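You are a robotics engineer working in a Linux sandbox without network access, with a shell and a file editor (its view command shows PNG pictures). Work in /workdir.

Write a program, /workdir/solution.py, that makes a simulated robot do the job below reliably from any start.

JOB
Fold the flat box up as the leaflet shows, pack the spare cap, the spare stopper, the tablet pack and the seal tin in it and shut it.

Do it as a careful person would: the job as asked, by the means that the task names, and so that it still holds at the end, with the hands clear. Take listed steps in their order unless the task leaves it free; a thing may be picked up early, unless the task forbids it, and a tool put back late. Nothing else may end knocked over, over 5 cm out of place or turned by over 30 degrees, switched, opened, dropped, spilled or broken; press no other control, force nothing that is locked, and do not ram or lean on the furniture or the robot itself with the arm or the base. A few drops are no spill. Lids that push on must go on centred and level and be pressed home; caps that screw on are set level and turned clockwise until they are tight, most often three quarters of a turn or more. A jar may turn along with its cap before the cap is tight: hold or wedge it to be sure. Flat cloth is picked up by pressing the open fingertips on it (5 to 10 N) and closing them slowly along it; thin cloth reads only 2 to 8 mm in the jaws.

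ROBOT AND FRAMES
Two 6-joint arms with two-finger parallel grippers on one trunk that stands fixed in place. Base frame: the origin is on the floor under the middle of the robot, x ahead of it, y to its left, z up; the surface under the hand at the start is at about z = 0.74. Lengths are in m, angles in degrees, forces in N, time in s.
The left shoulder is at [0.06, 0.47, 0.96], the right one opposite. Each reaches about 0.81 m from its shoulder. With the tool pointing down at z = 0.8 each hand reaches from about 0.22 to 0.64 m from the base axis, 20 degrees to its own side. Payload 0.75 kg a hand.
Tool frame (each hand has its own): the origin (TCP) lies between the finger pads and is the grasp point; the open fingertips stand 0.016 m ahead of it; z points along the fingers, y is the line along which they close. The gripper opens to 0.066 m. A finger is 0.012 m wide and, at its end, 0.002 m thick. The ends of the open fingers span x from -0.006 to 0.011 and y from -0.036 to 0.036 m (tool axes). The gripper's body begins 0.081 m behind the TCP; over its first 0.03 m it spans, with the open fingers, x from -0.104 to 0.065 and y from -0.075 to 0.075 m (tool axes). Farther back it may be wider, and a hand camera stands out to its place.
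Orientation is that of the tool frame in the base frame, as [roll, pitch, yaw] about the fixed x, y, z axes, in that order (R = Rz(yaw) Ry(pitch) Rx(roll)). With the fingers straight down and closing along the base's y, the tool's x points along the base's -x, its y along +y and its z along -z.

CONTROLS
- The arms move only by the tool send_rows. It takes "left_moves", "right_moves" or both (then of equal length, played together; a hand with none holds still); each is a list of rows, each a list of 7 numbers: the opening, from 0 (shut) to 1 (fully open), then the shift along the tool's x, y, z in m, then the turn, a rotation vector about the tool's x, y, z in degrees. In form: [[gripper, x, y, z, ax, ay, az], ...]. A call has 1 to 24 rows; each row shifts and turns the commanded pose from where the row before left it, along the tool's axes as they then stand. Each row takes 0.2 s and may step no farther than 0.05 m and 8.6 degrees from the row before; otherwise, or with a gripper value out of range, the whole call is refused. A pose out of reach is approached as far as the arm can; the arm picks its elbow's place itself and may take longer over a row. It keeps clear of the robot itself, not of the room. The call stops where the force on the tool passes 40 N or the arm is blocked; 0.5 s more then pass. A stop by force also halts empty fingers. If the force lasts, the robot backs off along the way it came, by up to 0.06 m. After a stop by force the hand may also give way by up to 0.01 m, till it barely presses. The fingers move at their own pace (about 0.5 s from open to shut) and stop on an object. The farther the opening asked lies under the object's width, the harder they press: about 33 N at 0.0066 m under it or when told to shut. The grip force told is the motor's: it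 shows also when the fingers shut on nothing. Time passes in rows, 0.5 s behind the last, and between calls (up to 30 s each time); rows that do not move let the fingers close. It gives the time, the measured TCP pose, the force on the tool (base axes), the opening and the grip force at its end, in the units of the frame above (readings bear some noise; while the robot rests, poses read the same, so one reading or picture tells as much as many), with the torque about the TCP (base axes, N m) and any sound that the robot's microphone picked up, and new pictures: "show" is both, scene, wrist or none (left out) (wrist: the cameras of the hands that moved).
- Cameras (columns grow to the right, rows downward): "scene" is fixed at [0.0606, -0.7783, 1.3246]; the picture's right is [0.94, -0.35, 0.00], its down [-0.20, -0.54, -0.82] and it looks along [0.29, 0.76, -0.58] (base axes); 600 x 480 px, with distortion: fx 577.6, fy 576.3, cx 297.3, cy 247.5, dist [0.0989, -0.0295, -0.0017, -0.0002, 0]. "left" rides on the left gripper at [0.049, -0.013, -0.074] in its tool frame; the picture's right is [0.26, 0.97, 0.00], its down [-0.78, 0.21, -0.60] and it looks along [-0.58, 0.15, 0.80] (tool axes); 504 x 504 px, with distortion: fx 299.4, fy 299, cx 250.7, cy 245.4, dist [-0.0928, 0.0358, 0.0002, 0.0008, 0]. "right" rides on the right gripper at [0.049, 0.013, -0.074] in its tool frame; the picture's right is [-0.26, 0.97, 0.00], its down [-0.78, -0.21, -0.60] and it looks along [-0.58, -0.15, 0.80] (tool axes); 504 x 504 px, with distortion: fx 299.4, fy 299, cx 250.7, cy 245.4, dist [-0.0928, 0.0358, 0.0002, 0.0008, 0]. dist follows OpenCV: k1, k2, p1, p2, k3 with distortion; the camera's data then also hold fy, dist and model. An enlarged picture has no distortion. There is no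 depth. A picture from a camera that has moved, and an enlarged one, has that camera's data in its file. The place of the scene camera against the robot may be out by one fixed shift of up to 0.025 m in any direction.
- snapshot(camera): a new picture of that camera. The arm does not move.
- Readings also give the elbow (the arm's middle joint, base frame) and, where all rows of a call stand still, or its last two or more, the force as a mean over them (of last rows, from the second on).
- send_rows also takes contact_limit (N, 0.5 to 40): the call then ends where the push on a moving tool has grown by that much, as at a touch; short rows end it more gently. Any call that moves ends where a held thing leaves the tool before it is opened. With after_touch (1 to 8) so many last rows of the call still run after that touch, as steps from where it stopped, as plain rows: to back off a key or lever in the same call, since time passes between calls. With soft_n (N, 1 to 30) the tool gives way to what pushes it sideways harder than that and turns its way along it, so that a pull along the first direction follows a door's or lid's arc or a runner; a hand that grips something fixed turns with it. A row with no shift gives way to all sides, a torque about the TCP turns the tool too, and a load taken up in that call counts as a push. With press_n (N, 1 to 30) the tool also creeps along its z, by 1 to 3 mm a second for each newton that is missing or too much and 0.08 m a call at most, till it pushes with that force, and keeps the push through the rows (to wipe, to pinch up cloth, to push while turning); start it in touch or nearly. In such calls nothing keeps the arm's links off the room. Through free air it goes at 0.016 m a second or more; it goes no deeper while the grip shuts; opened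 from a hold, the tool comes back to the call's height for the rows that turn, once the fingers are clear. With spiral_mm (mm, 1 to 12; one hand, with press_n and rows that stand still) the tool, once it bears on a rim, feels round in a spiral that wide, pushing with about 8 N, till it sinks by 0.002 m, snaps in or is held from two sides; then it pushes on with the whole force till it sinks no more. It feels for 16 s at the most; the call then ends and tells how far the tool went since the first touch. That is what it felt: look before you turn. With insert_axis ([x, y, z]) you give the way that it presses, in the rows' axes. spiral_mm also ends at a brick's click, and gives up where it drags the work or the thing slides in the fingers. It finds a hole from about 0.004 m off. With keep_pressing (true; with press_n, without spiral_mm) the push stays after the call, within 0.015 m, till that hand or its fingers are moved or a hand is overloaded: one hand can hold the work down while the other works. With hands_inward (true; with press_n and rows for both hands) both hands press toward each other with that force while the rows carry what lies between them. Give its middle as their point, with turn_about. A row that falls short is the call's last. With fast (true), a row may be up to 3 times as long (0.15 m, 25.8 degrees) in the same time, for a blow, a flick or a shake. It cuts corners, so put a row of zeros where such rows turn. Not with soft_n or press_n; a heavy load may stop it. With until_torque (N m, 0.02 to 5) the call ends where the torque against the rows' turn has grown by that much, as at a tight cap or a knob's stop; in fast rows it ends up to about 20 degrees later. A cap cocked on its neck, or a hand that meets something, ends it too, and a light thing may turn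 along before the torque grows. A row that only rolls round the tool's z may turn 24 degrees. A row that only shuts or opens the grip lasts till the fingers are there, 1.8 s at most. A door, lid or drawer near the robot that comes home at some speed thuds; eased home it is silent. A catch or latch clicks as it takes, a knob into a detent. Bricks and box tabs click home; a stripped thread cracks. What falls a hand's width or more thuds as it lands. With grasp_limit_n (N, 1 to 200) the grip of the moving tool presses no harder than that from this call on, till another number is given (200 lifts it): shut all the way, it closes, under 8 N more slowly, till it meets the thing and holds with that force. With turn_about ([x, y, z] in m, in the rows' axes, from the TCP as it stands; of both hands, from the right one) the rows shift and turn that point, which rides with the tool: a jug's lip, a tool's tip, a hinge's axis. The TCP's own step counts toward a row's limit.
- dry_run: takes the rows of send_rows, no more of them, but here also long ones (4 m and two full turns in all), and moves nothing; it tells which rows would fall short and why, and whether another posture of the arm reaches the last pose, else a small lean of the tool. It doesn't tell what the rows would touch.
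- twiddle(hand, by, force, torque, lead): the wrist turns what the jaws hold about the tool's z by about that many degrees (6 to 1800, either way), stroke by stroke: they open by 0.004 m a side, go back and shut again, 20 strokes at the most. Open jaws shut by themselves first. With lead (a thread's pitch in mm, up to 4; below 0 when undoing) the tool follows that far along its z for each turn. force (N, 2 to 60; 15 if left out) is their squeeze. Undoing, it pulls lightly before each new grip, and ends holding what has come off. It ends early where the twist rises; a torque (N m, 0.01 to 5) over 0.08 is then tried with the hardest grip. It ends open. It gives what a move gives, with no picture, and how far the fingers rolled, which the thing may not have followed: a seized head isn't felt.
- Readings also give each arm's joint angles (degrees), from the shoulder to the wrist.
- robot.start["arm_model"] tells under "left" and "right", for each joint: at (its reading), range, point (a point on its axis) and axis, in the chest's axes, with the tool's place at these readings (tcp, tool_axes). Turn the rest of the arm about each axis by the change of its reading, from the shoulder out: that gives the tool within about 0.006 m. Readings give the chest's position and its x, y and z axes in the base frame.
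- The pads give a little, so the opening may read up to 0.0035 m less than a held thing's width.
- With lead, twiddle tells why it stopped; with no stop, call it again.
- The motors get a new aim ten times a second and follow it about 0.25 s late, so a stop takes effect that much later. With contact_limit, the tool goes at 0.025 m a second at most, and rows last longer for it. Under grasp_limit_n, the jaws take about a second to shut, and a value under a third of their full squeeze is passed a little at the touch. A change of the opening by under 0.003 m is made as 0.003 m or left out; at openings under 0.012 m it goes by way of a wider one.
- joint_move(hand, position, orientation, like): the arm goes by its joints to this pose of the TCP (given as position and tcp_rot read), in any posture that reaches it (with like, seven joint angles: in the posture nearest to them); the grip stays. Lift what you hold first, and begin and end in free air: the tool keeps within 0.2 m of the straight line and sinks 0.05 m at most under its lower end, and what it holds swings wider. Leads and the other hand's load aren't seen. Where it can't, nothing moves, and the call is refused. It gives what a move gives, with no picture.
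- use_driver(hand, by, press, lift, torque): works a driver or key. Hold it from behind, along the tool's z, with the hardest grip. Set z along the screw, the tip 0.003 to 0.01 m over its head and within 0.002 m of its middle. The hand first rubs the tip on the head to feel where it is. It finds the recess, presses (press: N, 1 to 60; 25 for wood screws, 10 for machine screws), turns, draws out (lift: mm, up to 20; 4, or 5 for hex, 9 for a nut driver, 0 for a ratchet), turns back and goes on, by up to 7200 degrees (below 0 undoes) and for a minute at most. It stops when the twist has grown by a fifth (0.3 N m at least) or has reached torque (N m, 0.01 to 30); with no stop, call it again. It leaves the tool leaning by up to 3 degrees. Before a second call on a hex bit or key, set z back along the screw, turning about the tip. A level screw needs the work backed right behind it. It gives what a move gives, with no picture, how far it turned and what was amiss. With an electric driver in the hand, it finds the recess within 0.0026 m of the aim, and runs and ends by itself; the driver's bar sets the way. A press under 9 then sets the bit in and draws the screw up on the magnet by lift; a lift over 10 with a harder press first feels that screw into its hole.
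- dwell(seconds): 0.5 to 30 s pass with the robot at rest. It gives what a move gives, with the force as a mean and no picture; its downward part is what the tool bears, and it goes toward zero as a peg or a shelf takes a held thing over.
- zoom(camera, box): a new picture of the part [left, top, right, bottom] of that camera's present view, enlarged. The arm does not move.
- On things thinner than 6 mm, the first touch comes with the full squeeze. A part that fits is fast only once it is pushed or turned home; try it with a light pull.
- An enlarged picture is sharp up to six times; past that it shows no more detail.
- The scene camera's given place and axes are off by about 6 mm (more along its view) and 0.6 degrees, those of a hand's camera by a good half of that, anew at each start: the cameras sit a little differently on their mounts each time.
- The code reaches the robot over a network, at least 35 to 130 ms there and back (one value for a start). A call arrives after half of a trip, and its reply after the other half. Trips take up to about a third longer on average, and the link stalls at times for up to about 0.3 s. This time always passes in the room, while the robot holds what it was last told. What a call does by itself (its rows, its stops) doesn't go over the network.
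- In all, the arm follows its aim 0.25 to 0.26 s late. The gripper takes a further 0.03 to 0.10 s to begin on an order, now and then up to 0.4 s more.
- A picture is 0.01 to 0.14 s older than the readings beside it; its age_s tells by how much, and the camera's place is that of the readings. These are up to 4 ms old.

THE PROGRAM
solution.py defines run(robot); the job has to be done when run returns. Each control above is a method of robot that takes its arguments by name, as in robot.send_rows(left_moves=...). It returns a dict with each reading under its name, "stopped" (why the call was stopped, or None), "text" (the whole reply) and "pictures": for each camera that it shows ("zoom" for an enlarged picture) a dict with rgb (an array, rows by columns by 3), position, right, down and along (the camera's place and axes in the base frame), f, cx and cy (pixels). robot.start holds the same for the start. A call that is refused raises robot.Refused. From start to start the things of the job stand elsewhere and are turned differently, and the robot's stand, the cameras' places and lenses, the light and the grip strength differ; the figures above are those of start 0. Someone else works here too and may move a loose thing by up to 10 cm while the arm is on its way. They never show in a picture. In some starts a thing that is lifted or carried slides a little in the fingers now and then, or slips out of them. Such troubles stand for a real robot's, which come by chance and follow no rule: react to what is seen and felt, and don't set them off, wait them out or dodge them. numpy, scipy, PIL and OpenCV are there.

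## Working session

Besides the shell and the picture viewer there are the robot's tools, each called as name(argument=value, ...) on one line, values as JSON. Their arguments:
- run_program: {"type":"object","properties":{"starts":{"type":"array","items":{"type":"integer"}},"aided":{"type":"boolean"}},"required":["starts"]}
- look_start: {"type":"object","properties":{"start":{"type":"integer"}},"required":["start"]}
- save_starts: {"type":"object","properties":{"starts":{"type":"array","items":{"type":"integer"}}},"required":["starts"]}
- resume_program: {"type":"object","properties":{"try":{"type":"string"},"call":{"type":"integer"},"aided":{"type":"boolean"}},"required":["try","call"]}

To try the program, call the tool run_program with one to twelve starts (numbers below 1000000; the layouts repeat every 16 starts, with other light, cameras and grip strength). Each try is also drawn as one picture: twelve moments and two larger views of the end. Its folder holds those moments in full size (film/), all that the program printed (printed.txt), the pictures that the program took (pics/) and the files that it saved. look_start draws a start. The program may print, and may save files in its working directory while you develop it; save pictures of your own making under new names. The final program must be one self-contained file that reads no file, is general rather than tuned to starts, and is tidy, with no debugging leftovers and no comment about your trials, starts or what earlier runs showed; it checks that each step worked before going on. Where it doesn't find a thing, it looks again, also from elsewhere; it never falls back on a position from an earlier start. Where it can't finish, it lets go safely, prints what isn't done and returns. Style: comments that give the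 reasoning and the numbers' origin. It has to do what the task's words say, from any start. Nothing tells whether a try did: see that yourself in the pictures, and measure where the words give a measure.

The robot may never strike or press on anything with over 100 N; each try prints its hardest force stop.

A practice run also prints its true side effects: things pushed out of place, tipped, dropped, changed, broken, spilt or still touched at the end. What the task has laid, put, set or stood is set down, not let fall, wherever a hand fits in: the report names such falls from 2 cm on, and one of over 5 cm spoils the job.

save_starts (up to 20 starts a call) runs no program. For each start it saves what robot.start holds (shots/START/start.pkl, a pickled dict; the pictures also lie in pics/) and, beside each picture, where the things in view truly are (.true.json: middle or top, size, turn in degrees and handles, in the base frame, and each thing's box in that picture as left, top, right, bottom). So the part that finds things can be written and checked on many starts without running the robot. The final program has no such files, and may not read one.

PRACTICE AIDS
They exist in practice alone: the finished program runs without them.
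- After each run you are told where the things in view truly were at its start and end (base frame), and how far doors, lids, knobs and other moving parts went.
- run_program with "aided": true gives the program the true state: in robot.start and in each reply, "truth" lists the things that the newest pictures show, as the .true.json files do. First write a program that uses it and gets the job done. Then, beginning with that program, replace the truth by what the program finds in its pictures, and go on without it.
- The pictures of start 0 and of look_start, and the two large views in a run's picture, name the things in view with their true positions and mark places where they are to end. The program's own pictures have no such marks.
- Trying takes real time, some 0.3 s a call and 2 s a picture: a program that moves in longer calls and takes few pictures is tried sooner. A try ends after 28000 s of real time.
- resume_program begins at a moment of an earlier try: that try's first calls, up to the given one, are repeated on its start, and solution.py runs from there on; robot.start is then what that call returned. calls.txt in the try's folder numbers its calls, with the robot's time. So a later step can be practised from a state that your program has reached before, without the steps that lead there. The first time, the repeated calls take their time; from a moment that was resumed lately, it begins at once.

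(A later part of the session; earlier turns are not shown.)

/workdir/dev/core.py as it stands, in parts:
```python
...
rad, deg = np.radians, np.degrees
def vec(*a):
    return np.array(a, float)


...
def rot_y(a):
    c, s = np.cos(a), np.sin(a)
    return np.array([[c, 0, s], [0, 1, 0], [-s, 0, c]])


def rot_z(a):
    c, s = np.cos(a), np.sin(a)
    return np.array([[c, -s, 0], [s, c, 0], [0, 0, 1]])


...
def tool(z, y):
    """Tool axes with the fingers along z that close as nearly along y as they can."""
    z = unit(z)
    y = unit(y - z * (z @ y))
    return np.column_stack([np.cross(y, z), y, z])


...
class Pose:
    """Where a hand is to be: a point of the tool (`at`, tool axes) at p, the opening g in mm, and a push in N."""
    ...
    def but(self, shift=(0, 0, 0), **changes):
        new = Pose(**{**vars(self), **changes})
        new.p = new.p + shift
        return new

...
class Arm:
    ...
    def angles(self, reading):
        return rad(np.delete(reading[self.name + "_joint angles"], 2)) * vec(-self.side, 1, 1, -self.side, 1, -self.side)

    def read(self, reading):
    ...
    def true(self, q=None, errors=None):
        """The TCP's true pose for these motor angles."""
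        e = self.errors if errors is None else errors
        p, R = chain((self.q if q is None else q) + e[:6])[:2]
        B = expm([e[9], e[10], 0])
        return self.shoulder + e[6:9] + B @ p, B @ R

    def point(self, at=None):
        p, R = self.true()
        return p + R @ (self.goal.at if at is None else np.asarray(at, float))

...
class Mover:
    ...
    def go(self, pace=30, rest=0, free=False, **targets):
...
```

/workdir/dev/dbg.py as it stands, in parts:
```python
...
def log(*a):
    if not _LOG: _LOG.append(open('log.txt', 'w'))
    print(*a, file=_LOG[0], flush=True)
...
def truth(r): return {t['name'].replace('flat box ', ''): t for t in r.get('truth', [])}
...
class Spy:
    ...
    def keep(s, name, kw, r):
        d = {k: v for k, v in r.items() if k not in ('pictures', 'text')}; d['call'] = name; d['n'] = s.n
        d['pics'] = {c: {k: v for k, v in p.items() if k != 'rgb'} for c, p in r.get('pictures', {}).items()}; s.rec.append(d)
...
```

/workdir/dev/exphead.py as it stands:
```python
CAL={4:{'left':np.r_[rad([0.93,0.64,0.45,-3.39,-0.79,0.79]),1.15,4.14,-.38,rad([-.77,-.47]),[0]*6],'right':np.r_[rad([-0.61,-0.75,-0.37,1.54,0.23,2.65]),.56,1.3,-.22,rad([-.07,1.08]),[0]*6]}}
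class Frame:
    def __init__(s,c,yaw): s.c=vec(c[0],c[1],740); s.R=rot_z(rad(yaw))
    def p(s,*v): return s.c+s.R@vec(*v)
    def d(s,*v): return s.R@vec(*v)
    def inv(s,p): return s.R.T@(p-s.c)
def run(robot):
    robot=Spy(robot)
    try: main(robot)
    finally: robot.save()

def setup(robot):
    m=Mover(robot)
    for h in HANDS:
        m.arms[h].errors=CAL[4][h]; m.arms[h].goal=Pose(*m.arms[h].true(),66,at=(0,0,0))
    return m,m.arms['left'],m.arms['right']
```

run_program(starts=[4], aided=true)

```text
start 4: the program ran to its end; ended at 45 s after 27 calls; force stops 1, the hardest at 40 N; side effects: none; picture: runs/013_start4/film.png
truly, at the start (base frame, m): flat box middle [0.441, 0.005, 0.741], turned -173.0 degrees; spare cap middle [0.39, 0.353, 0.752], turned 129.0 degrees; flat box inside top [0.442, 0.003, 0.743], turned -173.0 degrees; spare stopper middle [0.501, 0.221, 0.753], turned 144.0 degrees; tablet pack middle [0.339, -0.312, 0.75], turned -94.0 degrees; seal tin middle [0.435, -0.375, 0.749], turned -31.0 degrees; flat box wall top middle [0.426, 0.125, 0.741], turned to -0.0 degrees (shut 90.0, open 0.0); flat box inner wall middle [0.423, 0.149, 0.741], turned to 0.0 degrees (shut 90.0, open 0.0); flat box front wall middle [0.429, 0.1, 0.741], turned to -0.0 degrees (shut 90.0, open 0.0); flat box right front ear middle [0.317, 0.088, 0.741], turned to -0.0 degrees (shut 90.0, open 0.0); flat box right back ear middle [0.341, -0.103, 0.741], turned to 0.0 degrees (shut 90.0, open 0.0); flat box left front ear middle [0.541, 0.116, 0.741], turned to -0.0 degrees (shut 90.0, open 0.0); flat box right side middle [0.329, -0.009, 0.741], turned to 0.0 degrees (shut 90.0, open 0.0); flat box right lid wing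 middle [0.363, -0.195, 0.741], turned to 0.0 degrees (shut 90.0, open 0.0); flat box back wall middle [0.453, -0.09, 0.741], turned to -0.0 degrees (shut 90.0, open 0.0); flat box left side middle [0.554, 0.019, 0.741], turned to 0.0 degrees (shut 90.0, open 0.0)
truly, at the end (base frame, m): flat box middle [0.444, 0.005, 0.742], turned -175.0 degrees; spare cap middle [0.39, 0.353, 0.752], turned 129.0 degrees; flat box inside top [0.444, 0.003, 0.743], turned -175.0 degrees; tablet pack middle [0.339, -0.312, 0.75], turned -94.0 degrees; seal tin middle [0.435, -0.375, 0.749], turned -31.0 degrees; flat box right side middle [0.331, -0.005, 0.743], turned to 3.7 degrees (shut 90.0, open 0.0); flat box right front ear middle [0.322, 0.092, 0.743], turned to 0.0 degrees (shut 90.0, open 0.0); flat box front wall middle [0.435, 0.1, 0.742], turned to 0.0 degrees (shut 90.0, open 0.0); flat box wall top middle [0.433, 0.125, 0.742], turned to -0.0 degrees (shut 90.0, open 0.0); flat box inner wall middle [0.431, 0.149, 0.742], turned to -0.0 degrees (shut 90.0, open 0.0); flat box right back ear middle [0.34, -0.1, 0.743], turned to 0.0 degrees (shut 90.0, open 0.0); flat box back wall middle [0.453, -0.09, 0.742], turned to -0.0 degrees (shut 90.0, open 0.0); flat box left side middle [0.557, 0.015, 0.742], turned to 0.0 degrees (shut 90.0, open 0.0); flat box left front ear middle [0.547, 0.113, 0.742], turned to 0.0 degrees (shut 90.0, open 0.0); flat box right lid wing middle [0.358, -0.193, 0.742], turned to 0.0 degrees (shut 90.0, open 0.0); flat box left back ear middle [0.565, -0.08, 0.742], turned to 0.0 degrees (shut 90.0, open 0.0)
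truly, parts that move: flat box wall top turns from 90 (shut) to 0 (open) degrees: -0 at the start, -0 to -0 on the way, -0 at the end; flat box inner wall turns from 90 (shut) to 0 (open) degrees: 0 at the start, 0 to 0 on the way, -0 at the end; flat box front wall turns from 90 (shut) to 0 (open) degrees: -0 at the start, -0 to -0 on the way, 0 at the end; flat box right front ear turns from 90 (shut) to 0 (open) degrees: -0 at the start, -0 to -0 on the way, 0 at the end; flat box right back ear turns from 90 (shut) to 0 (open) degrees: 0 at the start, 0 to 0 on the way, 0 at the end; flat box left front ear turns from 90 (shut) to 0 (open) degrees: -0 at the start, -0 to -0 on the way, 0 at the end; flat box right side turns from 90 (shut) to 0 (open) degrees: 0 at the start, 0 to 19.7 on the way, 3.7 at the end; flat box right lid wing turns from 90 (shut) to 0 (open) degrees: 0 at the start, 0 to 0 on the way, 0 at the end
```

```bash
cd /workdir; cat $(ls -d runs/* | tail -1)/log.txt
```

```text
2 above A [-77.3  40.9  17.6] B [-140.2   41.2   13.4] w 63.0 f 0.0 tilt -3.9 F [-0.2 -0.3  3.6] 
3 touch A [-77.9  42.1   6.6] B [-141.2   43.     2.5] w 63.5 f 1.5 tilt -3.7 F [-5.4 15.8 16.7] 
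4 press A [-81.6  45.1   4.8] B [-140.8   43.5    2.3] w 59.3 f 0.0 tilt -2.4 F [ 1.6 -2.4 27.3]   box [0.441, 0.005, 0.742] -173.0 tilt 0
6 grip A [-86.6  45.3   4.6] B [-136.4   45.1    2.2] w 49.9 f 16.5 tilt -2.7 F [-3.1  2.4 29.6]   box [0.438, 0.005, 0.742] -173.0 tilt 0
8 2 A [-86.5  45.3   4.8] B [-136.3   45.4    7.2] w 49.9 f 16.2 tilt 2.8 F [-4.3  5.1 30. ] rs=7  box [0.438, 0.005, 0.742] -173.0 tilt 0
10 8 A [-86.9  45.8   4.6] B [-136.1   47.1   10.6] w 49.5 f 15.0 tilt 7.0 F [-5.5  4.7 30.9] rs=11  box [0.437, 0.004, 0.741] -174.0 tilt 0
12 14 A [-87.   45.5   4.5] B [-135.    47.6   14.2] w 49.0 f 16.4 tilt 11.4 F [-8.1  5.7 33.7] rs=16  box [0.436, 0.003, 0.741] -174.0 tilt 0
14 20 A [-86.9  46.1   4.3] B [-133.9   48.6   17.1] w 48.8 f 16.0 tilt 15.2 F [-12.9   6.   34.6] rs=20  box [0.436, 0.003, 0.742] -174.0 tilt 0
16 28 A [-91.9  56.4   4. ] B [-91.9  56.4   4. ] w 0.0 f 1.7 tilt 20.1 F [-3.4 -2.1 27.3] rs=4  box [0.431, 0.012, 0.742] -174.0 tilt 0
18 38 A [-91.5  56.5   3.4] B [-91.5  56.5   3.4] w 0.0 f 0.0 tilt 26.7 F [-11.1   1.5  33.9] rs=4  box [0.431, 0.012, 0.742] -174.0 tilt 0
   STOP 20 stopped in row 5 (left hand): the force on the tool passed its limit at 40 N (the readings are from after the stop); the commanded pose is now the measured one
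20 46 A [-91.8  56.2   3.7] B [-91.8  56.2   3.7] w 0.0 f 0.1 tilt 31.1 F [ 7.8 -9.9  3.3] rs=4  box [0.431, 0.012, 0.742] -174.0 tilt 0
22 open A [-76.9  46.5   4.5] B [-122.8   46.3   46.1] w 61.9 f 0.0 tilt 42.2 F [-14.2  14.7  27.7] rs=4  box [0.443, 0.004, 0.742] -174.0 tilt 0
24 off A [-71.1  44.   59.6] B [-117.4   43.6  106.5] w 66.0 f 0.0 tilt 45.4 F [ 6.7 -6.7 -5. ] rs=4  box [0.444, 0.005, 0.742] -175.0 tilt 0
26 later A [-71.1  44.   59.6] B [-117.4   43.6  106.5] w 66.0 f 0.0 tilt 45.4 F [ 6.7 -6.7 -5. ] rs=4  box [0.444, 0.005, 0.742] -175.0 tilt 0
```

```bash
cd /workdir/dev
cat > exp.py <<'E'
def main(robot):
    m,L,R=setup(robot)
    F=Frame([441,5],7)
    def rep(t,a=L,pic=True):
        w=a.width/2; Rt=F.R.T@a.true()[1]
        log(robot.n,t,'A',F.inv(a.point((0,w,16))),'B',F.inv(a.point((0,-w,16))),'w %.1f f %.1f'%(a.width,m.reading[a.name+'_finger_force']),'tilt %.1f'%deg(np.arcsin(-Rt[2,1])),'F',F.R.T@a.force,angles(robot.snapshot(camera='scene')) if pic else '')
    def P(tilt,g,w=None,push=0,lead=0,share=0,z=5,u=-77):
        Rl=F.R@rot_y(rad(tilt))@tool(vec(0,-.3,-1),vec(1,0,0)); w=w or g
        return Pose(F.p(u,40,z)-Rl[:,1]*w*share,Rl,g,(0,w/2-w*share,16),(0,0,-push),lead)
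    m.go(right=R.goal.but((0,-120,0)),left=P(-4,61,z=80,lead=1),free=True)
    m.go(left=P(-4,61,z=20,lead=1),free=True)
    m.go(left=P(-4,61,lead=1,z=7),pace=5)
    for k,top in enumerate((19,26,36,46)):
        m.go(left=P(-4,61,push=26,share=.3),pace=5);rep('press')
        m.go(left=P(-4,0,52,push=26,share=.3),pace=50,grasp_limit_n=20,show='wrist');rep('grip')
        for a in np.linspace(4,top,4):
            m.go(left=P(a,0,50,push=26),pace=2);rep(round(a))
        m.go(left=P(top,61,push=15),pace=50);rep('open')
    m.go(left=P(46,66,z=70,lead=1),pace=20);rep('off')
E
cat core.py dbg.py exphead.py exp.py > ../solution.py
```

```text
(no output)
```

run_program(starts=[4], aided=true)

```text
start 4: the program ran to its end; ended at 58 s after 61 calls; force stops 6, the hardest at 53 N; side effects: none; picture: runs/014_start4/film.png
truly, at the start (base frame, m): flat box middle [0.441, 0.005, 0.741], turned -173.0 degrees; spare cap middle [0.39, 0.353, 0.752], turned 129.0 degrees; flat box inside top [0.442, 0.003, 0.743], turned -173.0 degrees; spare stopper middle [0.501, 0.221, 0.753], turned 144.0 degrees; tablet pack middle [0.339, -0.312, 0.75], turned -94.0 degrees; seal tin middle [0.435, -0.375, 0.749], turned -31.0 degrees; flat box wall top middle [0.426, 0.125, 0.741], turned to -0.0 degrees (shut 90.0, open 0.0); flat box inner wall middle [0.423, 0.149, 0.741], turned to 0.0 degrees (shut 90.0, open 0.0); flat box front wall middle [0.429, 0.1, 0.741], turned to -0.0 degrees (shut 90.0, open 0.0); flat box right front ear middle [0.317, 0.088, 0.741], turned to -0.0 degrees (shut 90.0, open 0.0); flat box right back ear middle [0.341, -0.103, 0.741], turned to 0.0 degrees (shut 90.0, open 0.0); flat box left front ear middle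 [0.541, 0.116, 0.741], turned to -0.0 degrees (shut 90.0, open 0.0); flat box right side middle [0.329, -0.009, 0.741], turned to 0.0 degrees (shut 90.0, open 0.0); flat box right lid wing middle [0.363, -0.195, 0.741], turned to 0.0 degrees (shut 90.0, open 0.0); flat box back wall middle [0.453, -0.09, 0.741], turned to -0.0 degrees (shut 90.0, open 0.0); flat box left side middle [0.554, 0.019, 0.741], turned to 0.0 degrees (shut 90.0, open 0.0)
truly, at the end (base frame, m): flat box middle [0.464, -0.001, 0.742], turned -175.0 degrees; spare cap middle [0.39, 0.353, 0.752], turned 129.0 degrees; flat box inside top [0.464, -0.003, 0.743], turned -175.0 degrees; tablet pack middle [0.339, -0.312, 0.75], turned -94.0 degrees; seal tin middle [0.435, -0.375, 0.749], turned -31.0 degrees; flat box right front ear middle [0.344, 0.086, 0.746], turned to 1.3 degrees (shut 90.0, open 0.0); flat box right side middle [0.352, -0.011, 0.746], turned to 11.1 degrees (shut 90.0, open 0.0); flat box front wall middle [0.456, 0.094, 0.742], turned to 0.8 degrees (shut 90.0, open 0.0); flat box wall top middle [0.454, 0.119, 0.742], turned to 0.1 degrees (shut 90.0, open 0.0); flat box inner wall middle [0.452, 0.143, 0.743], turned to 0.0 degrees (shut 90.0, open 0.0); flat box right back ear middle [0.36, -0.106, 0.746], turned to 0.1 degrees (shut 90.0, open 0.0); flat box back wall middle [0.472, -0.097, 0.742], turned to -0.0 degrees (shut 90.0, open 0.0); flat box left front ear middle [0.569, 0.106, 0.742], turned to 0.0 degrees (shut 90.0, open 0.0); flat box left side middle [0.577, 0.008, 0.742], turned to 0.3 degrees (shut 90.0, open 0.0); flat box right lid wing middle [0.378, -0.199, 0.742], turned to 0.8 degrees (shut 90.0, open 0.0); flat box lid middle [0.48,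 -0.187, 0.741], turned to 0.0 degrees (shut 90.0, open 0.0)
truly, parts that move: flat box wall top turns from 90 (shut) to 0 (open) degrees: -0 at the start, -0 to 0.1 on the way, 0.1 at the end; flat box inner wall turns from 90 (shut) to 0 (open) degrees: 0 at the start, 0 to 0 on the way, 0 at the end; flat box front wall turns from 90 (shut) to 0 (open) degrees: -0 at the start, -0 to 1.1 on the way, 0.8 at the end; flat box right front ear turns from 90 (shut) to 0 (open) degrees: -0 at the start, -0 to 1.3 on the way, 1.3 at the end; flat box right back ear turns from 90 (shut) to 0 (open) degrees: 0 at the start, 0 to 0.1 on the way, 0.1 at the end; flat box left front ear turns from 90 (shut) to 0 (open) degrees: -0 at the start, -0 to 0.1 on the way, 0 at the end; flat box right side turns from 90 (shut) to 0 (open) degrees: 0 at the start, 0 to 35.7 on the way, 11.1 at the end; flat box right lid wing turns from 90 (shut) to 0 (open) degrees: 0 at the start, 0 to 0.8 on the way, 0.8 at the end
```

```bash
cd /workdir; cat $(ls -d runs/* | tail -1)/log.txt
```

```text
4 press A [-81.5  45.    5. ] B [-140.7   43.3    2.3] w 59.3 f 0.0 tilt -2.6 F [ 1.4 -2.5 24.6]   box [0.441, 0.005, 0.742] -173.0 tilt 0
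6 grip A [-86.8  44.8   4.6] B [-136.8   44.7    2.2] w 50.1 f 18.6 tilt -2.7 F [-4.2  6.1 27.2]   box [0.437, 0.005, 0.742] -173.0 tilt 0
8 4 A [-86.7  44.9   4.6] B [-136.5   45.1    8.4] w 49.9 f 17.1 tilt 4.4 F [-6.7  7.  28. ] rs=9  box [0.437, 0.004, 0.741] -173.0 tilt 0
10 9 A [-86.9  44.7   4.5] B [-136.1   45.7   11.5] w 49.7 f 16.7 tilt 8.1 F [-8.4  7.5 29.5] rs=13  box [0.437, 0.003, 0.741] -174.0 tilt 0
12 14 A [-87.   44.7   4.7] B [-135.2   46.3   14.7] w 49.2 f 16.1 tilt 11.8 F [-10.1   6.4  28.3] rs=17  box [0.437, 0.003, 0.742] -174.0 tilt 0
14 19 A [-87.9  45.4   4.6] B [-128.    48.3   15.3] w 41.6 f 0.1 tilt 14.8 F [-9.5  4.2 29. ] rs=3  box [0.436, 0.003, 0.742] -174.0 tilt 0
16 open A [-83.1  44.1   4.5] B [-139.5   46.1   22.2] w 59.1 f 0.2 tilt 17.4 F [-1.7  0.2 20.1] rs=3  box [0.44, 0.003, 0.742] -174.0 tilt 0
18 press A [-83.2  44.5   4.7] B [-144.2   45.1    2.2] w 61.0 f 0.1 tilt -2.4 F [ 2.8 -3.1 33.8] rs=3  box [0.441, 0.003, 0.742] -174.0 tilt 0
20 grip A [-89.1  44.7   4.5] B [-136.6   45.6    2.1] w 47.6 f 14.4 tilt -3.0 F [-4.   5.6 31.9] rs=3  box [0.437, 0.003, 0.742] -173.0 tilt 0
22 4 A [-88.8  44.6   4.6] B [-136.1   45.5    8.3] w 47.4 f 15.9 tilt 4.4 F [-7.2  6.6 28.2] rs=12  box [0.437, 0.003, 0.742] -173.0 tilt 0
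24 11 A [-88.8  44.6   4.7] B [-135.2   45.7   12.7] w 47.1 f 14.9 tilt 9.8 F [-9.1  7.3 28.4] rs=17  box [0.437, 0.003, 0.742] -173.0 tilt 0
26 19 A [-88.8  44.5   4.4] B [-133.9   46.3   16.7] w 46.7 f 16.4 tilt 15.2 F [-12.7   7.4  32.3] rs=23  box [0.437, 0.002, 0.742] -174.0 tilt 0
28 26 A [-88.7  44.7   4.2] B [-132.1   47.    20.1] w 46.2 f 15.3 tilt 20.1 F [-14.8   6.8  34.5] rs=29  box [0.437, 0.002, 0.742] -174.0 tilt 0
30 open A [-86.3  43.1   4.5] B [-140.2   45.5   27.7] w 58.7 f 0.0 tilt 23.2 F [-1.3 -2.7 21.8] rs=9  box [0.44, 0.001, 0.742] -174.0 tilt 0
32 press A [-85.7  42.9   4.8] B [-146.6   44.1    2.2] w 61.0 f 0.0 tilt -2.4 F [ 0.7 -3.6 33.6] rs=9  box [0.441, 0.001, 0.742] -174.0 tilt 0
34 grip A [-89.8  43.8   4.6] B [-135.    44.8    2.3] w 45.3 f 19.1 tilt -3.0 F [-3.8  3.6 26.7] rs=9  box [0.438, 0.002, 0.742] -174.0 tilt 0
36 4 A [-93.6  44.1   4.5] B [-133.8   45.1    7.7] w 40.3 f 16.7 tilt 4.5 F [-4.3  4.2 27.2] rs=17  box [0.439, 0.001, 0.742] -174.0 tilt 0
38 15 A [-93.5  44.2   4.5] B [-132.8   46.2   13.1] w 40.3 f 16.9 tilt 12.3 F [-8.8  6.1 28.5] rs=24  box [0.438, 0.0, 0.742] -175.0 tilt 0
40 25 A [-93.1  43.9   4. ] B [-130.9   46.3   17.6] w 40.3 f 16.3 tilt 19.7 F [-14.1   6.1  32.7] rs=32  box [0.438, 0.0, 0.742] -175.0 tilt 0
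   STOP 42 stopped in row 5 (left hand): the force on the tool passed its limit at 48 N (the readings are from after the stop); the commanded pose is now the measured one
42 36 A [-90.4  44.7   3.9] B [-127.3   47.6   20.3] w 40.5 f 17.4 tilt 23.8 F [-0.1 -4.6 13. ] rs=36  box [0.44, 0.001, 0.742] -176.0 tilt 0
   STOP 44 stopped in row 4 (left hand): the force on the tool passed its limit at 49 N (the readings are from after the stop); the commanded pose is now the measured one
44 open A [-82.7  46.7   4.2] B [-134.2   48.1   34.9] w 60.0 f 0.0 tilt 30.8 F [ 1.2 -1.5  3.7] rs=11  box [0.447, 0.005, 0.742] -174.0 tilt 0
   STOP 46 stopped in row 8 (left hand): the force on the tool passed its limit at 40 N (the readings are from after the stop); the commanded pose is now the measured one
46 press A [-84.4  46.4   5.3] B [-144.8   49.1    9.9] w 60.7 f 0.1 tilt 4.3 F [-3.4  7.5  1.7] rs=11  box [0.447, 0.004, 0.742] -174.0 tilt 0
   STOP 48 stopped in row 7 (left hand): the force on the tool passed its limit at 47 N (the readings are from after the stop); the commanded pose is now the measured one
48 grip A [-88.7  44.3   5.1] B [-130.5   45.5    3.1] w 41.9 f 0.1 tilt -2.8 F [-0.7  1.3  1.4] fw=1 rs=9  box [0.447, 0.005, 0.742] -173.0 tilt 0
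50 4 A [-96.7  43.6   8.8] B [-125.4   44.5   10.9] w 28.8 f 16.4 tilt 4.2 F [-7.1  7.1 30.9] fw=1 rs=19  box [0.448, 0.006, 0.742] -172.0 tilt 0
52 18 A [-95.5  43.6  10.5] B [-123.4   45.    17.7] w 28.8 f 16.7 tilt 14.6 F [-10.6   6.8  35.2] fw=1 rs=29  box [0.448, 0.006, 0.742] -172.0 tilt 0
   STOP 54 stopped in row 4 (left hand): the force on the tool passed its limit at 40 N (the readings are from after the stop); the commanded pose is now the measured one
54 32 A [-92.6  44.3   6.1] B [-121.4   45.8   15.6] w 30.4 f 0.0 tilt 18.3 F [ 7.7 -8.6 -0.8] fw=1 rlw=1 rs=10  box [0.449, 0.006, 0.742] -172.0 tilt 0
56 46 A [-101.8   56.     3.3] B [-101.8   56.     3.3] w 0.0 f 0.0 tilt 35.2 F [-15.8   5.9  34.6] bw=1 fw=1 rlw=1 rs=5  box [0.449, 0.008, 0.749] -172.0 tilt 5
   STOP 58 stopped in row 2 (left hand): the force on the tool passed its limit at 53 N (the readings are from after the stop); the commanded pose is now the measured one
58 open A [-102.    55.4    3.9] B [-117.1   55.9   15.3] w 18.9 f 0.2 tilt 36.8 F [-6.1  9.5  6.5] bw=1 fw=1 rfe=1 rlw=1 rs=5  box [0.45, 0.008, 0.749] -172.0 tilt 5
60 off A [-75.1  43.1  63.4] B [-120.4   42.8  109.2] w 64.4 f 0.0 tilt 45.3 F [ 8.7 -9.6 -5.2] fw=1 rfe=1 rlw=1 rs=11  box [0.464, -0.001, 0.742] -175.0 tilt 0
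```

```bash
cd /workdir/dev
python3 - <<'E'
s=open('dbg.py').read()
s=s.replace("d['call'] = name; d['n'] = s.n","d['call'] = name; d['n'] = s.n; d['kw'] = kw")
open('dbg.py','w').write(s)
E
cat > exp.py <<'E'
def main(robot):
    m,L,R=setup(robot)
    F=Frame([441,5],7); s,c=np.sin,np.cos
    def rep(t,a=L,pic=True):
        r=robot.snapshot(camera='scene'); T=truth(r)
        log(robot.n,t,'goal',F.inv(a.goal.p),'is',F.inv(a.point()),'F',F.R.T@a.force,'hold',F.inv(R.point()),F.R.T@R.force,'%.1f'%T['right side']['now'] if 'right side' in T else '',angles(r))
        return T
    def P(tilt,g,w=None,push=0,lead=0,share=0,z=5,u=-77):
        Rl=F.R@rot_y(rad(tilt))@tool(vec(0,-.3,-1),vec(1,0,0)); w=w or g
        return Pose(F.p(u,40,z)-Rl[:,1]*w*share,Rl,g,(0,w/2-w*share,16),(0,0,-push),lead)
    Rr=tool(F.d(0,.75,-.8),F.d(0,1,0)@rot_z(rad(-90)))
    hold=lambda z,push=(0,0,0),lead=1:Pose(F.p(-30,-10,z),Rr,30,(0,0,16),F.d(*push),lead)
    m.go(right=hold(60).but((0,-60,0)),left=P(-4,61,z=80,lead=1),free=True)
    m.go(left=P(-4,61,z=20,lead=1),free=True)
    m.go(left=P(-4,61,lead=1,z=7),pace=5)
    for k,top in enumerate((13,22)):
        m.go(left=P(-4,61,push=24,share=.3),pace=5)
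        m.go(left=P(-4,0,52,push=24,share=.3),pace=50,grasp_limit_n=18)
        m.go(left=P(top,0,50,push=22),pace=2);rep(top)
        m.go(left=P(top,61,push=15),pace=50);T=rep('open')
    F=Frame(vec(*T['flat box']['centre'])*1000,T['flat box']['yaw']+180)
    m.go(left=P(top,66,z=70,lead=1),pace=20)
    Rl=tool(F.d(c(rad(52)),-.25,-s(rad(52))),F.d(1,0,1)); A=(0,-33,16)
    lp=lambda u,z,push=(0,0,0),lead=1:Pose(F.p(u,30,z),Rl,66,A,F.d(*push),lead)
    m.go(left=lp(-150,50),right=hold(30),free=True)
    m.go(left=lp(-145,15),right=hold(7),pace=5)
    m.go(right=hold(7,(0,0,-28),0),left=lp(-145,2),pace=4);rep('hold')
    m.go(left=lp(-126,1,(2,0,0)),pace=3,show='wrist');rep('under')
    def arc(a,f=9,r=31):
        a=rad(a); return dict(left=lp(-91.5-r*c(a)-1.5*s(a),1.5+r*s(a)-1.5*c(a)-8*max(0,1-a/.9),(f*s(a),0,f*c(a)),0),right=hold(7,(-f*s(a)*.7,0,-28),0))
    last=15
    for top in(45,70,90,90.1,110,130,150):
        for a in np.r_[np.arange(last,top,15),top]: m.go(**arc(a),pace=4)
        T=rep(top)
        if top==90.1: robot.dwell(seconds=20);rep('held')
        if top>46:
            for a in np.arange(top-15,top*.25,-15):
                m.go(**arc(a,0),pace=6)
            T=rep('back'); last=a
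        else:
            m.go(**arc(15,0),pace=6);rep('back')
    robot.dwell(seconds=20);rep('later')
E
cat core.py dbg.py exphead.py exp.py > ../solution.py
```

```text
(no output)
```

run_program(starts=[4], aided=true)

```text
start 4: the program ran to its end; ended at 254 s after 114 calls; force stops 74, the hardest at 55 N; side effects: sp box is still touched; picture: runs/015_start4/film.png
truly, at the start (base frame, m): flat box middle [0.441, 0.005, 0.741], turned -173.0 degrees; spare cap middle [0.39, 0.353, 0.752], turned 129.0 degrees; flat box inside top [0.442, 0.003, 0.743], turned -173.0 degrees; spare stopper middle [0.501, 0.221, 0.753], turned 144.0 degrees; tablet pack middle [0.339, -0.312, 0.75], turned -94.0 degrees; seal tin middle [0.435, -0.375, 0.749], turned -31.0 degrees; flat box wall top middle [0.426, 0.125, 0.741], turned to -0.0 degrees (shut 90.0, open 0.0); flat box inner wall middle [0.423, 0.149, 0.741], turned to 0.0 degrees (shut 90.0, open 0.0); flat box front wall middle [0.429, 0.1, 0.741], turned to -0.0 degrees (shut 90.0, open 0.0); flat box right front ear middle [0.317, 0.088, 0.741], turned to -0.0 degrees (shut 90.0, open 0.0); flat box right back ear middle [0.341, -0.103, 0.741], turned to 0.0 degrees (shut 90.0, open 0.0); flat box left front ear middle [0.541, 0.116, 0.741], turned to -0.0 degrees (shut 90.0, open 0.0); flat box right side middle [0.329, -0.009, 0.741], turned to 0.0 degrees (shut 90.0, open 0.0); flat box right lid wing middle [0.363, -0.195, 0.741], turned to 0.0 degrees (shut 90.0, open 0.0); flat box back wall middle [0.453, -0.09, 0.741], turned to -0.0 degrees (shut 90.0, open 0.0); flat box left side middle [0.554, 0.019, 0.741], turned to 0.0 degrees (shut 90.0, open 0.0)
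truly, at the end (base frame, m): flat box middle [0.468, -0.033, 0.741], turned 168.0 degrees; spare cap middle [0.39, 0.353, 0.752], turned 129.0 degrees; flat box inside top [0.468, -0.035, 0.743], turned 168.0 degrees; spare stopper middle [0.501, 0.221, 0.753], turned 144.0 degrees; tablet pack middle [0.322, -0.318, 0.75], turned -77.0 degrees; seal tin middle [0.435, -0.375, 0.749], turned -31.0 degrees; flat box right side middle [0.36, -0.011, 0.752], turned to 27.6 degrees (shut 90.0, open 0.0); flat box right front ear middle [0.38, 0.085, 0.751], turned to 0.0 degrees (shut 90.0, open 0.0); flat box back wall middle [0.449, -0.127, 0.741], turned to -0.0 degrees (shut 90.0, open 0.0); flat box right back ear middle [0.341, -0.104, 0.751], turned to 0.0 degrees (shut 90.0, open 0.0); flat box front wall middle [0.488, 0.06, 0.742], turned to 0.0 degrees (shut 90.0, open 0.0); flat box wall top middle [0.493, 0.085, 0.742], turned to -0.0 degrees (shut 90.0, open 0.0); flat box left side middle [0.579, -0.057, 0.742], turned to 0.0 degrees (shut 90.0, open 0.0); flat box inner wall middle [0.498, 0.109, 0.742], turned to -0.0 degrees (shut 90.0, open 0.0); flat box left back ear middle [0.56, -0.15, 0.742], turned to 0.8 degrees (shut 90.0, open 0.0); flat box lid middle [0.431, -0.216, 0.741], turned to 0.0 degrees (shut 90.0, open 0.0)
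truly, parts that move: flat box wall top turns from 90 (shut) to 0 (open) degrees: -0 at the start, -0 to -0 on the way, -0 at the end; flat box inner wall turns from 90 (shut) to 0 (open) degrees: 0 at the start, 0 to 0 on the way, -0 at the end; flat box front wall turns from 90 (shut) to 0 (open) degrees: -0 at the start, -0 to -0 on the way, 0 at the end; flat box right front ear turns from 90 (shut) to 0 (open) degrees: -0 at the start, -0 to -0 on the way, 0 at the end; flat box right back ear turns from 90 (shut) to 0 (open) degrees: 0 at the start, 0 to 0 on the way, 0 at the end; flat box left front ear turns from 90 (shut) to 0 (open) degrees: -0 at the start, -0 to -0 on the way, -0 at the end; flat box right side turns from 90 (shut) to 0 (open) degrees: 0 at the start, 0 to 62.6 on the way, 27.6 at the end; flat box right lid wing turns from 90 (shut) to 0 (open) degrees: 0 at the start, 0 to 0 on the way, 0 at the end
```

```bash
cd /workdir; cat $(ls -d runs/* | tail -1)/log.txt
```

```text
7 13 goal [-77.  40.   5.] is [-87.7  43.8   4.2] F [-8.9  7.1 25.2] hold [-36.1 -68.9  57.2] [-5.2 -1.8  1.4] 15.3 rs=15  box [0.438, 0.004, 0.741] -174.0 tilt 0
9 open goal [-77.  40.   5.] is [-85.1  42.4   4.7] F [-0.2 -2.8 18.4] hold [-35.9 -68.9  57.1] [-4.5 -2.2  2. ] 0.3   box [0.441, 0.003, 0.742] -174.0 tilt 0
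13 22 goal [-77.  40.   5.] is [-90.8  42.8   2.9] F [-11.7   6.3  27.1] hold [-35.6 -68.9  57. ] [-2.9 -0.8  1.8] 20.8 rs=21  box [0.437, 0.003, 0.742] -174.0 tilt 0
15 open goal [-77.  40.   5.] is [-88.6  41.4   4. ] F [-3.7 -2.2 19.9] hold [-35.5 -68.9  56.9] [-2.3 -0.9  1.7] 4.1 rs=4  box [0.442, 0.002, 0.742] -174.0 tilt 0
20 hold goal [-145.   30.    2.] is [-144.1   30.9    3. ] F [-1.8  5.4  3.4] hold [-31.4 -10.6   8.9] [ 6.6 10.8 37.3] 4.1 rs=4  box [0.443, 0.001, 0.741] -175.0 tilt 0
22 under goal [-126.   30.    1.] is [-129.8   29.2    1.9] F [-7.   8.7  5.2] hold [-31.4 -10.7   9. ] [ 3.   8.8 38.9] 8.2 rs=8  box [0.443, 0.001, 0.741] -175.0 tilt 0
   STOP 23 stopped in row 3 (right hand): the force on the tool passed its limit at 47 N (the readings are from after the stop); the commanded pose is now the measured one
   STOP 24 stopped in row 8 (right hand): the force on the tool passed its limit at 47 N (the readings are from after the stop); the commanded pose is now the measured one
   STOP 25 stopped in row 8 (right hand): the force on the tool passed its limit at 47 N (the readings are from after the stop); the commanded pose is now the measured one
26 45 goal [-96.8  31.1  52. ] is [-96.8  31.1  52. ] F [-0.4 -0.4 -0.6] hold [-32.4 -23.   22.1] [ 2.1 -0.3  3.4] 41.0 bw=1 lbe=1 rs=41  box [0.445, -0.003, 0.742] -176.0 tilt 1
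   STOP 27 stopped in row 7 (right hand): the force on the tool passed its limit at 49 N (the readings are from after the stop); the commanded pose is now the measured one
28 back goal [-104.4   33.5   38. ] is [-104.4   33.5   38. ] F [ 0.1 -4.5 -1.6] hold [-32.2 -23.6  21.8] [1.6 1.4 1.9] 21.5 lbe=1 rs=22  box [0.444, -0.004, 0.741] -176.0 tilt 0
   STOP 29 stopped in row 8 (right hand): the force on the tool passed its limit at 46 N (the readings are from after the stop); the commanded pose is now the measured one
   STOP 30 stopped in row 8 (right hand): the force on the tool passed its limit at 44 N (the readings are from after the stop); the commanded pose is now the measured one
   STOP 31 stopped in row 8 (right hand): the force on the tool passed its limit at 45 N (the readings are from after the stop); the commanded pose is now the measured one
   STOP 32 stopped in row 8 (right hand): the force on the tool passed its limit at 49 N (the readings are from after the stop); the commanded pose is now the measured one
   STOP 33 stopped in row 8 (right hand): the force on the tool passed its limit at 50 N (the readings are from after the stop); the commanded pose is now the measured one
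34 70 goal [-84.1  34.7  56.6] is [-84.1  34.7  56.6] F [-0.5  3.6  1.8] hold [-30.1 -29.3  21.7] [-1.  -1.5  1.7] 53.9 lbe=1 rs=54  box [0.45, -0.013, 0.742] 180.0 tilt 0
   STOP 35 stopped in row 7 (right hand): the force on the tool passed its limit at 51 N (the readings are from after the stop); the commanded pose is now the measured one
   STOP 36 stopped in row 7 (right hand): the force on the tool passed its limit at 50 N (the readings are from after the stop); the commanded pose is now the measured one
   STOP 37 stopped in row 7 (right hand): the force on the tool passed its limit at 45 N (the readings are from after the stop); the commanded pose is now the measured one
38 back goal [-99.5  31.7  48.3] is [-99.5  31.7  48.3] F [-0.8  3.3 -0.5] hold [-28.4 -29.4  21.6] [-2.5 -1.8  4. ] 34.5 lbe=1 rs=34  box [0.452, -0.013, 0.741] 179.0 tilt 0
   STOP 39 stopped in row 8 (right hand): the force on the tool passed its limit at 49 N (the readings are from after the stop); the commanded pose is now the measured one
   STOP 40 stopped in row 8 (right hand): the force on the tool passed its limit at 42 N (the readings are from after the stop); the commanded pose is now the measured one
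   STOP 41 stopped in row 8 (right hand): the force on the tool passed its limit at 46 N (the readings are from after the stop); the commanded pose is now the measured one
   STOP 42 stopped in row 8 (right hand): the force on the tool passed its limit at 46 N (the readings are from after the stop); the commanded pose is now the measured one
   STOP 43 stopped in row 8 (right hand): the force on the tool passed its limit at 44 N (the readings are from after the stop); the commanded pose is now the measured one
   STOP 44 stopped in row 8 (right hand): the force on the tool passed its limit at 45 N (the readings are from after the stop); the commanded pose is now the measured one
45 90 goal [-61.9  44.1  59. ] is [-61.9  44.1  59. ] F [-1.4  2.2  0.3] hold [-23.5 -36.8  21.9] [-2.5 -2.5  2.7] 60.1 lbe=1 rs=60  box [0.462, -0.025, 0.742] 173.0 tilt 0
   STOP 46 stopped in row 7 (right hand): the force on the tool passed its limit at 50 N (the readings are from after the stop); the commanded pose is now the measured one
   STOP 47 stopped in row 7 (right hand): the force on the tool passed its limit at 50 N (the readings are from after the stop); the commanded pose is now the measured one
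   STOP 48 stopped in row 7 (right hand): the force on the tool passed its limit at 46 N (the readings are from after the stop); the commanded pose is now the measured one
   STOP 49 stopped in row 7 (right hand): the force on the tool passed its limit at 44 N (the readings are from after the stop); the commanded pose is now the measured one
50 back goal [-97.8  30.5  52.7] is [-97.8  30.5  52.7] F [-0.2  2.2 -0.7] hold [-22.5 -37.2  21.7] [-3.7 -2.8  3.8] 36.6 lbe=1 rs=37  box [0.463, -0.025, 0.741] 173.0 tilt 0
   STOP 51 stopped in row 8 (right hand): the force on the tool passed its limit at 48 N (the readings are from after the stop); the commanded pose is now the measured one
   STOP 52 stopped in row 8 (right hand): the force on the tool passed its limit at 43 N (the readings are from after the stop); the commanded pose is now the measured one
   STOP 53 stopped in row 8 (right hand): the force on the tool passed its limit at 42 N (the readings are from after the stop); the commanded pose is now the measured one
   STOP 54 stopped in row 8 (right hand): the force on the tool passed its limit at 44 N (the readings are from after the stop); the commanded pose is now the measured one
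   STOP 55 stopped in row 8 (right hand): the force on the tool passed its limit at 48 N (the readings are from after the stop); the commanded pose is now the measured one
   STOP 56 stopped in row 8 (right hand): the force on the tool passed its limit at 46 N (the readings are from after the stop); the commanded pose is now the measured one
57 90.1 goal [-52.   47.7  62.3] is [-52.   47.7  62.3] F [-1.2  3.4  0.2] hold [-20.  -40.9  21.9] [-2.8 -1.5  1.3] 61.5 lbe=1 rs=62  box [0.468, -0.032, 0.742] 169.0 tilt 0
59 held goal [-52.   47.7  62.3] is [-52.   47.7  62.3] F [-1.2  3.4  0.2] hold [-20.  -40.9  21.9] [-2.8 -1.5  1.3] 50.5 bw=1 lbe=1 rs=50  box [0.472, -0.034, 0.743] 168.0 tilt 1
   STOP 60 stopped in row 7 (right hand): the force on the tool passed its limit at 49 N (the readings are from after the stop); the commanded pose is now the measured one
   STOP 61 stopped in row 7 (right hand): the force on the tool passed its limit at 55 N (the readings are from after the stop); the commanded pose is now the measured one
   STOP 62 stopped in row 7 (right hand): the force on the tool passed its limit at 46 N (the readings are from after the stop); the commanded pose is now the measured one
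   STOP 63 stopped in row 7 (right hand): the force on the tool passed its limit at 46 N (the readings are from after the stop); the commanded pose is now the measured one
64 back goal [-96.8  30.5  53.3] is [-96.8  30.5  53.3] F [-0.4 -1.2 -0.4] hold [-18.1 -42.3  21.5] [-0.8 -1.2  2.5] 36.9 lbe=1 rs=37  box [0.471, -0.034, 0.741] 168.0 tilt 0
   STOP 65 stopped in row 8 (right hand): the force on the tool passed its limit at 48 N (the readings are from after the stop); the commanded pose is now the measured one
   STOP 66 stopped in row 8 (right hand): the force on the tool passed its limit at 44 N (the readings are from after the stop); the commanded pose is now the measured one
   STOP 67 stopped in row 8 (right hand): the force on the tool passed its limit at 45 N (the readings are from after the stop); the commanded pose is now the measured one
   STOP 68 stopped in row 8 (right hand): the force on the tool passed its limit at 46 N (the readings are from after the stop); the commanded pose is now the measured one
   STOP 69 stopped in row 11 (right hand): the force on the tool passed its limit at 48 N (the readings are from after the stop); the commanded pose is now the measured one
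   STOP 70 stopped in row 11 (right hand): the force on the tool passed its limit at 48 N (the readings are from after the stop); the commanded pose is now the measured one
   STOP 71 stopped in row 12 (right hand): the force on the tool passed its limit at 46 N (the readings are from after the stop); the commanded pose is now the measured one
72 110 goal [-28.4  57.8  66.8] is [-28.4  57.8  66.8] F [-0.6  1.4  0.4] hold [-21.4 -43.1  21.6] [-3.3 -1.5  3.7] 36.9 lbe=1 rs=37  box [0.469, -0.035, 0.741] 169.0 tilt 0
   STOP 73 stopped in row 9 (right hand): the force on the tool passed its limit at 51 N (the readings are from after the stop); the commanded pose is now the measured one
   STOP 74 stopped in row 7 (right hand): the force on the tool passed its limit at 48 N (the readings are from after the stop); the commanded pose is now the measured one
   STOP 75 stopped in row 7 (right hand): the force on the tool passed its limit at 46 N (the readings are from after the stop); the commanded pose is now the measured one
   STOP 76 stopped in row 7 (right hand): the force on the tool passed its limit at 44 N (the readings are from after the stop); the commanded pose is now the measured one
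   STOP 77 stopped in row 7 (right hand): the force on the tool passed its limit at 44 N (the readings are from after the stop); the commanded pose is now the measured one
78 back goal [-95.8  28.7  58.6] is [-95.8  28.7  58.6] F [-0.7 -0.4 -1.2] hold [-20.5 -42.7  21.5] [-1.1 -2.   2.6] 36.0 lbe=1 rs=36  box [0.469, -0.034, 0.741] 168.0 tilt 0
   STOP 79 stopped in row 8 (right hand): the force on the tool passed its limit at 44 N (the readings are from after the stop); the commanded pose is now the measured one
   STOP 80 stopped in row 8 (right hand): the force on the tool passed its limit at 44 N (the readings are from after the stop); the commanded pose is now the measured one
   STOP 81 stopped in row 9 (right hand): the force on the tool passed its limit at 42 N (the readings are from after the stop); the commanded pose is now the measured one
   STOP 82 stopped in row 10 (right hand): the force on the tool passed its limit at 47 N (the readings are from after the stop); the commanded pose is now the measured one
   STOP 83 stopped in row 11 (right hand): the force on the tool passed its limit at 45 N (the readings are from after the stop); the commanded pose is now the measured one
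   STOP 84 stopped in row 11 (right hand): the force on the tool passed its limit at 45 N (the readings are from after the stop); the commanded pose is now the measured one
   STOP 85 stopped in row 11 (right hand): the force on the tool passed its limit at 48 N (the readings are from after the stop); the commanded pose is now the measured one
   STOP 86 stopped in row 10 (right hand): the force on the tool passed its limit at 48 N (the readings are from after the stop); the commanded pose is now the measured one
87 130 goal [-27.   57.3  58.8] is [-27.   57.3  58.8] F [ 0.2  0.1 -0.7] hold [-22.1 -42.8  21.5] [-1.3 -0.2  0.9] 36.0 lbe=1 rs=36  box [0.468, -0.035, 0.741] 168.0 tilt 0
   STOP 88 stopped in row 8 (right hand): the force on the tool passed its limit at 50 N (the readings are from after the stop); the commanded pose is now the measured one
   STOP 89 stopped in row 7 (right hand): the force on the tool passed its limit at 47 N (the readings are from after the stop); the commanded pose is now the measured one
   STOP 90 stopped in row 7 (right hand): the force on the tool passed its limit at 47 N (the readings are from after the stop); the commanded pose is now the measured one
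   STOP 91 stopped in row 7 (right hand): the force on the tool passed its limit at 49 N (the readings are from after the stop); the commanded pose is now the measured one
   STOP 92 stopped in row 7 (right hand): the force on the tool passed its limit at 45 N (the readings are from after the stop); the commanded pose is now the measured one
   STOP 93 stopped in row 7 (right hand): the force on the tool passed its limit at 47 N (the readings are from after the stop); the commanded pose is now the measured one
94 back goal [-96.1  31.5  51.8] is [-96.1  31.5  51.8] F [-1.9  5.2  0.9] hold [-20.6 -42.1  21.4] [-1.1 -1.8  3.1] 27.4 lbe=1 rs=27  box [0.469, -0.034, 0.741] 168.0 tilt 0
   STOP 95 stopped in row 8 (right hand): the force on the tool passed its limit at 43 N (the readings are from after the stop); the commanded pose is now the measured one
   STOP 96 stopped in row 8 (right hand): the force on the tool passed its limit at 44 N (the readings are from after the stop); the commanded pose is now the measured one
   STOP 97 stopped in row 9 (right hand): the force on the tool passed its limit at 44 N (the readings are from after the stop); the commanded pose is now the measured one
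   STOP 98 stopped in row 11 (right hand): the force on the tool passed its limit at 45 N (the readings are from after the stop); the commanded pose is now the measured one
   STOP 99 stopped in row 12 (right hand): the force on the tool passed its limit at 46 N (the readings are from after the stop); the commanded pose is now the measured one
   STOP 100 stopped in row 11 (right hand): the force on the tool passed its limit at 44 N (the readings are from after the stop); the commanded pose is now the measured one
   STOP 101 stopped in row 11 (right hand): the force on the tool passed its limit at 44 N (the readings are from after the stop); the commanded pose is now the measured one
   STOP 102 stopped in row 9 (right hand): the force on the tool passed its limit at 49 N (the readings are from after the stop); the commanded pose is now the measured one
   STOP 103 stopped in row 8 (right hand): the force on the tool passed its limit at 41 N (the readings are from after the stop); the commanded pose is now the measured one
104 150 goal [-32.6  54.3  45.6] is [-32.6  54.3  45.6] F [-0.2 -0.4 -1. ] hold [-22.4 -42.2  21.5] [-1.  -0.9  2.5] 27.4 lbe=1 rs=27  box [0.468, -0.034, 0.741] 168.0 tilt 0
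   STOP 105 stopped in row 7 (right hand): the force on the tool passed its limit at 47 N (the readings are from after the stop); the commanded pose is now the measured one
   STOP 106 stopped in row 7 (right hand): the force on the tool passed its limit at 47 N (the readings are from after the stop); the commanded pose is now the measured one
   STOP 107 stopped in row 7 (right hand): the force on the tool passed its limit at 45 N (the readings are from after the stop); the commanded pose is now the measured one
   STOP 108 stopped in row 7 (right hand): the force on the tool passed its limit at 43 N (the readings are from after the stop); the commanded pose is now the measured one
   STOP 109 stopped in row 7 (right hand): the force on the tool passed its limit at 41 N (the readings are from after the stop); the commanded pose is now the measured one
   STOP 110 stopped in row 7 (right hand): the force on the tool passed its limit at 43 N (the readings are from after the stop); the commanded pose is now the measured one
   STOP 111 stopped in row 7 (right hand): the force on the tool passed its limit at 43 N (the readings are from after the stop); the commanded pose is now the measured one
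112 back goal [-92.9  31.   51.6] is [-92.9  31.   51.6] F [-0.3 -1.4 -0.1] hold [-21.2 -41.1  21.4] [-3.9 -2.8  4.7] 27.5 lbe=1 rs=28  box [0.468, -0.034, 0.741] 168.0 tilt 0
114 later goal [-92.9  31.   51.6] is [-92.9  31.   51.6] F [-0.3 -1.4 -0.1] hold [-21.2 -41.1  21.4] [-3.9 -2.8  4.7] 27.6 lbe=1 rs=28  box [0.468, -0.033, 0.741] 168.0 tilt 0
```

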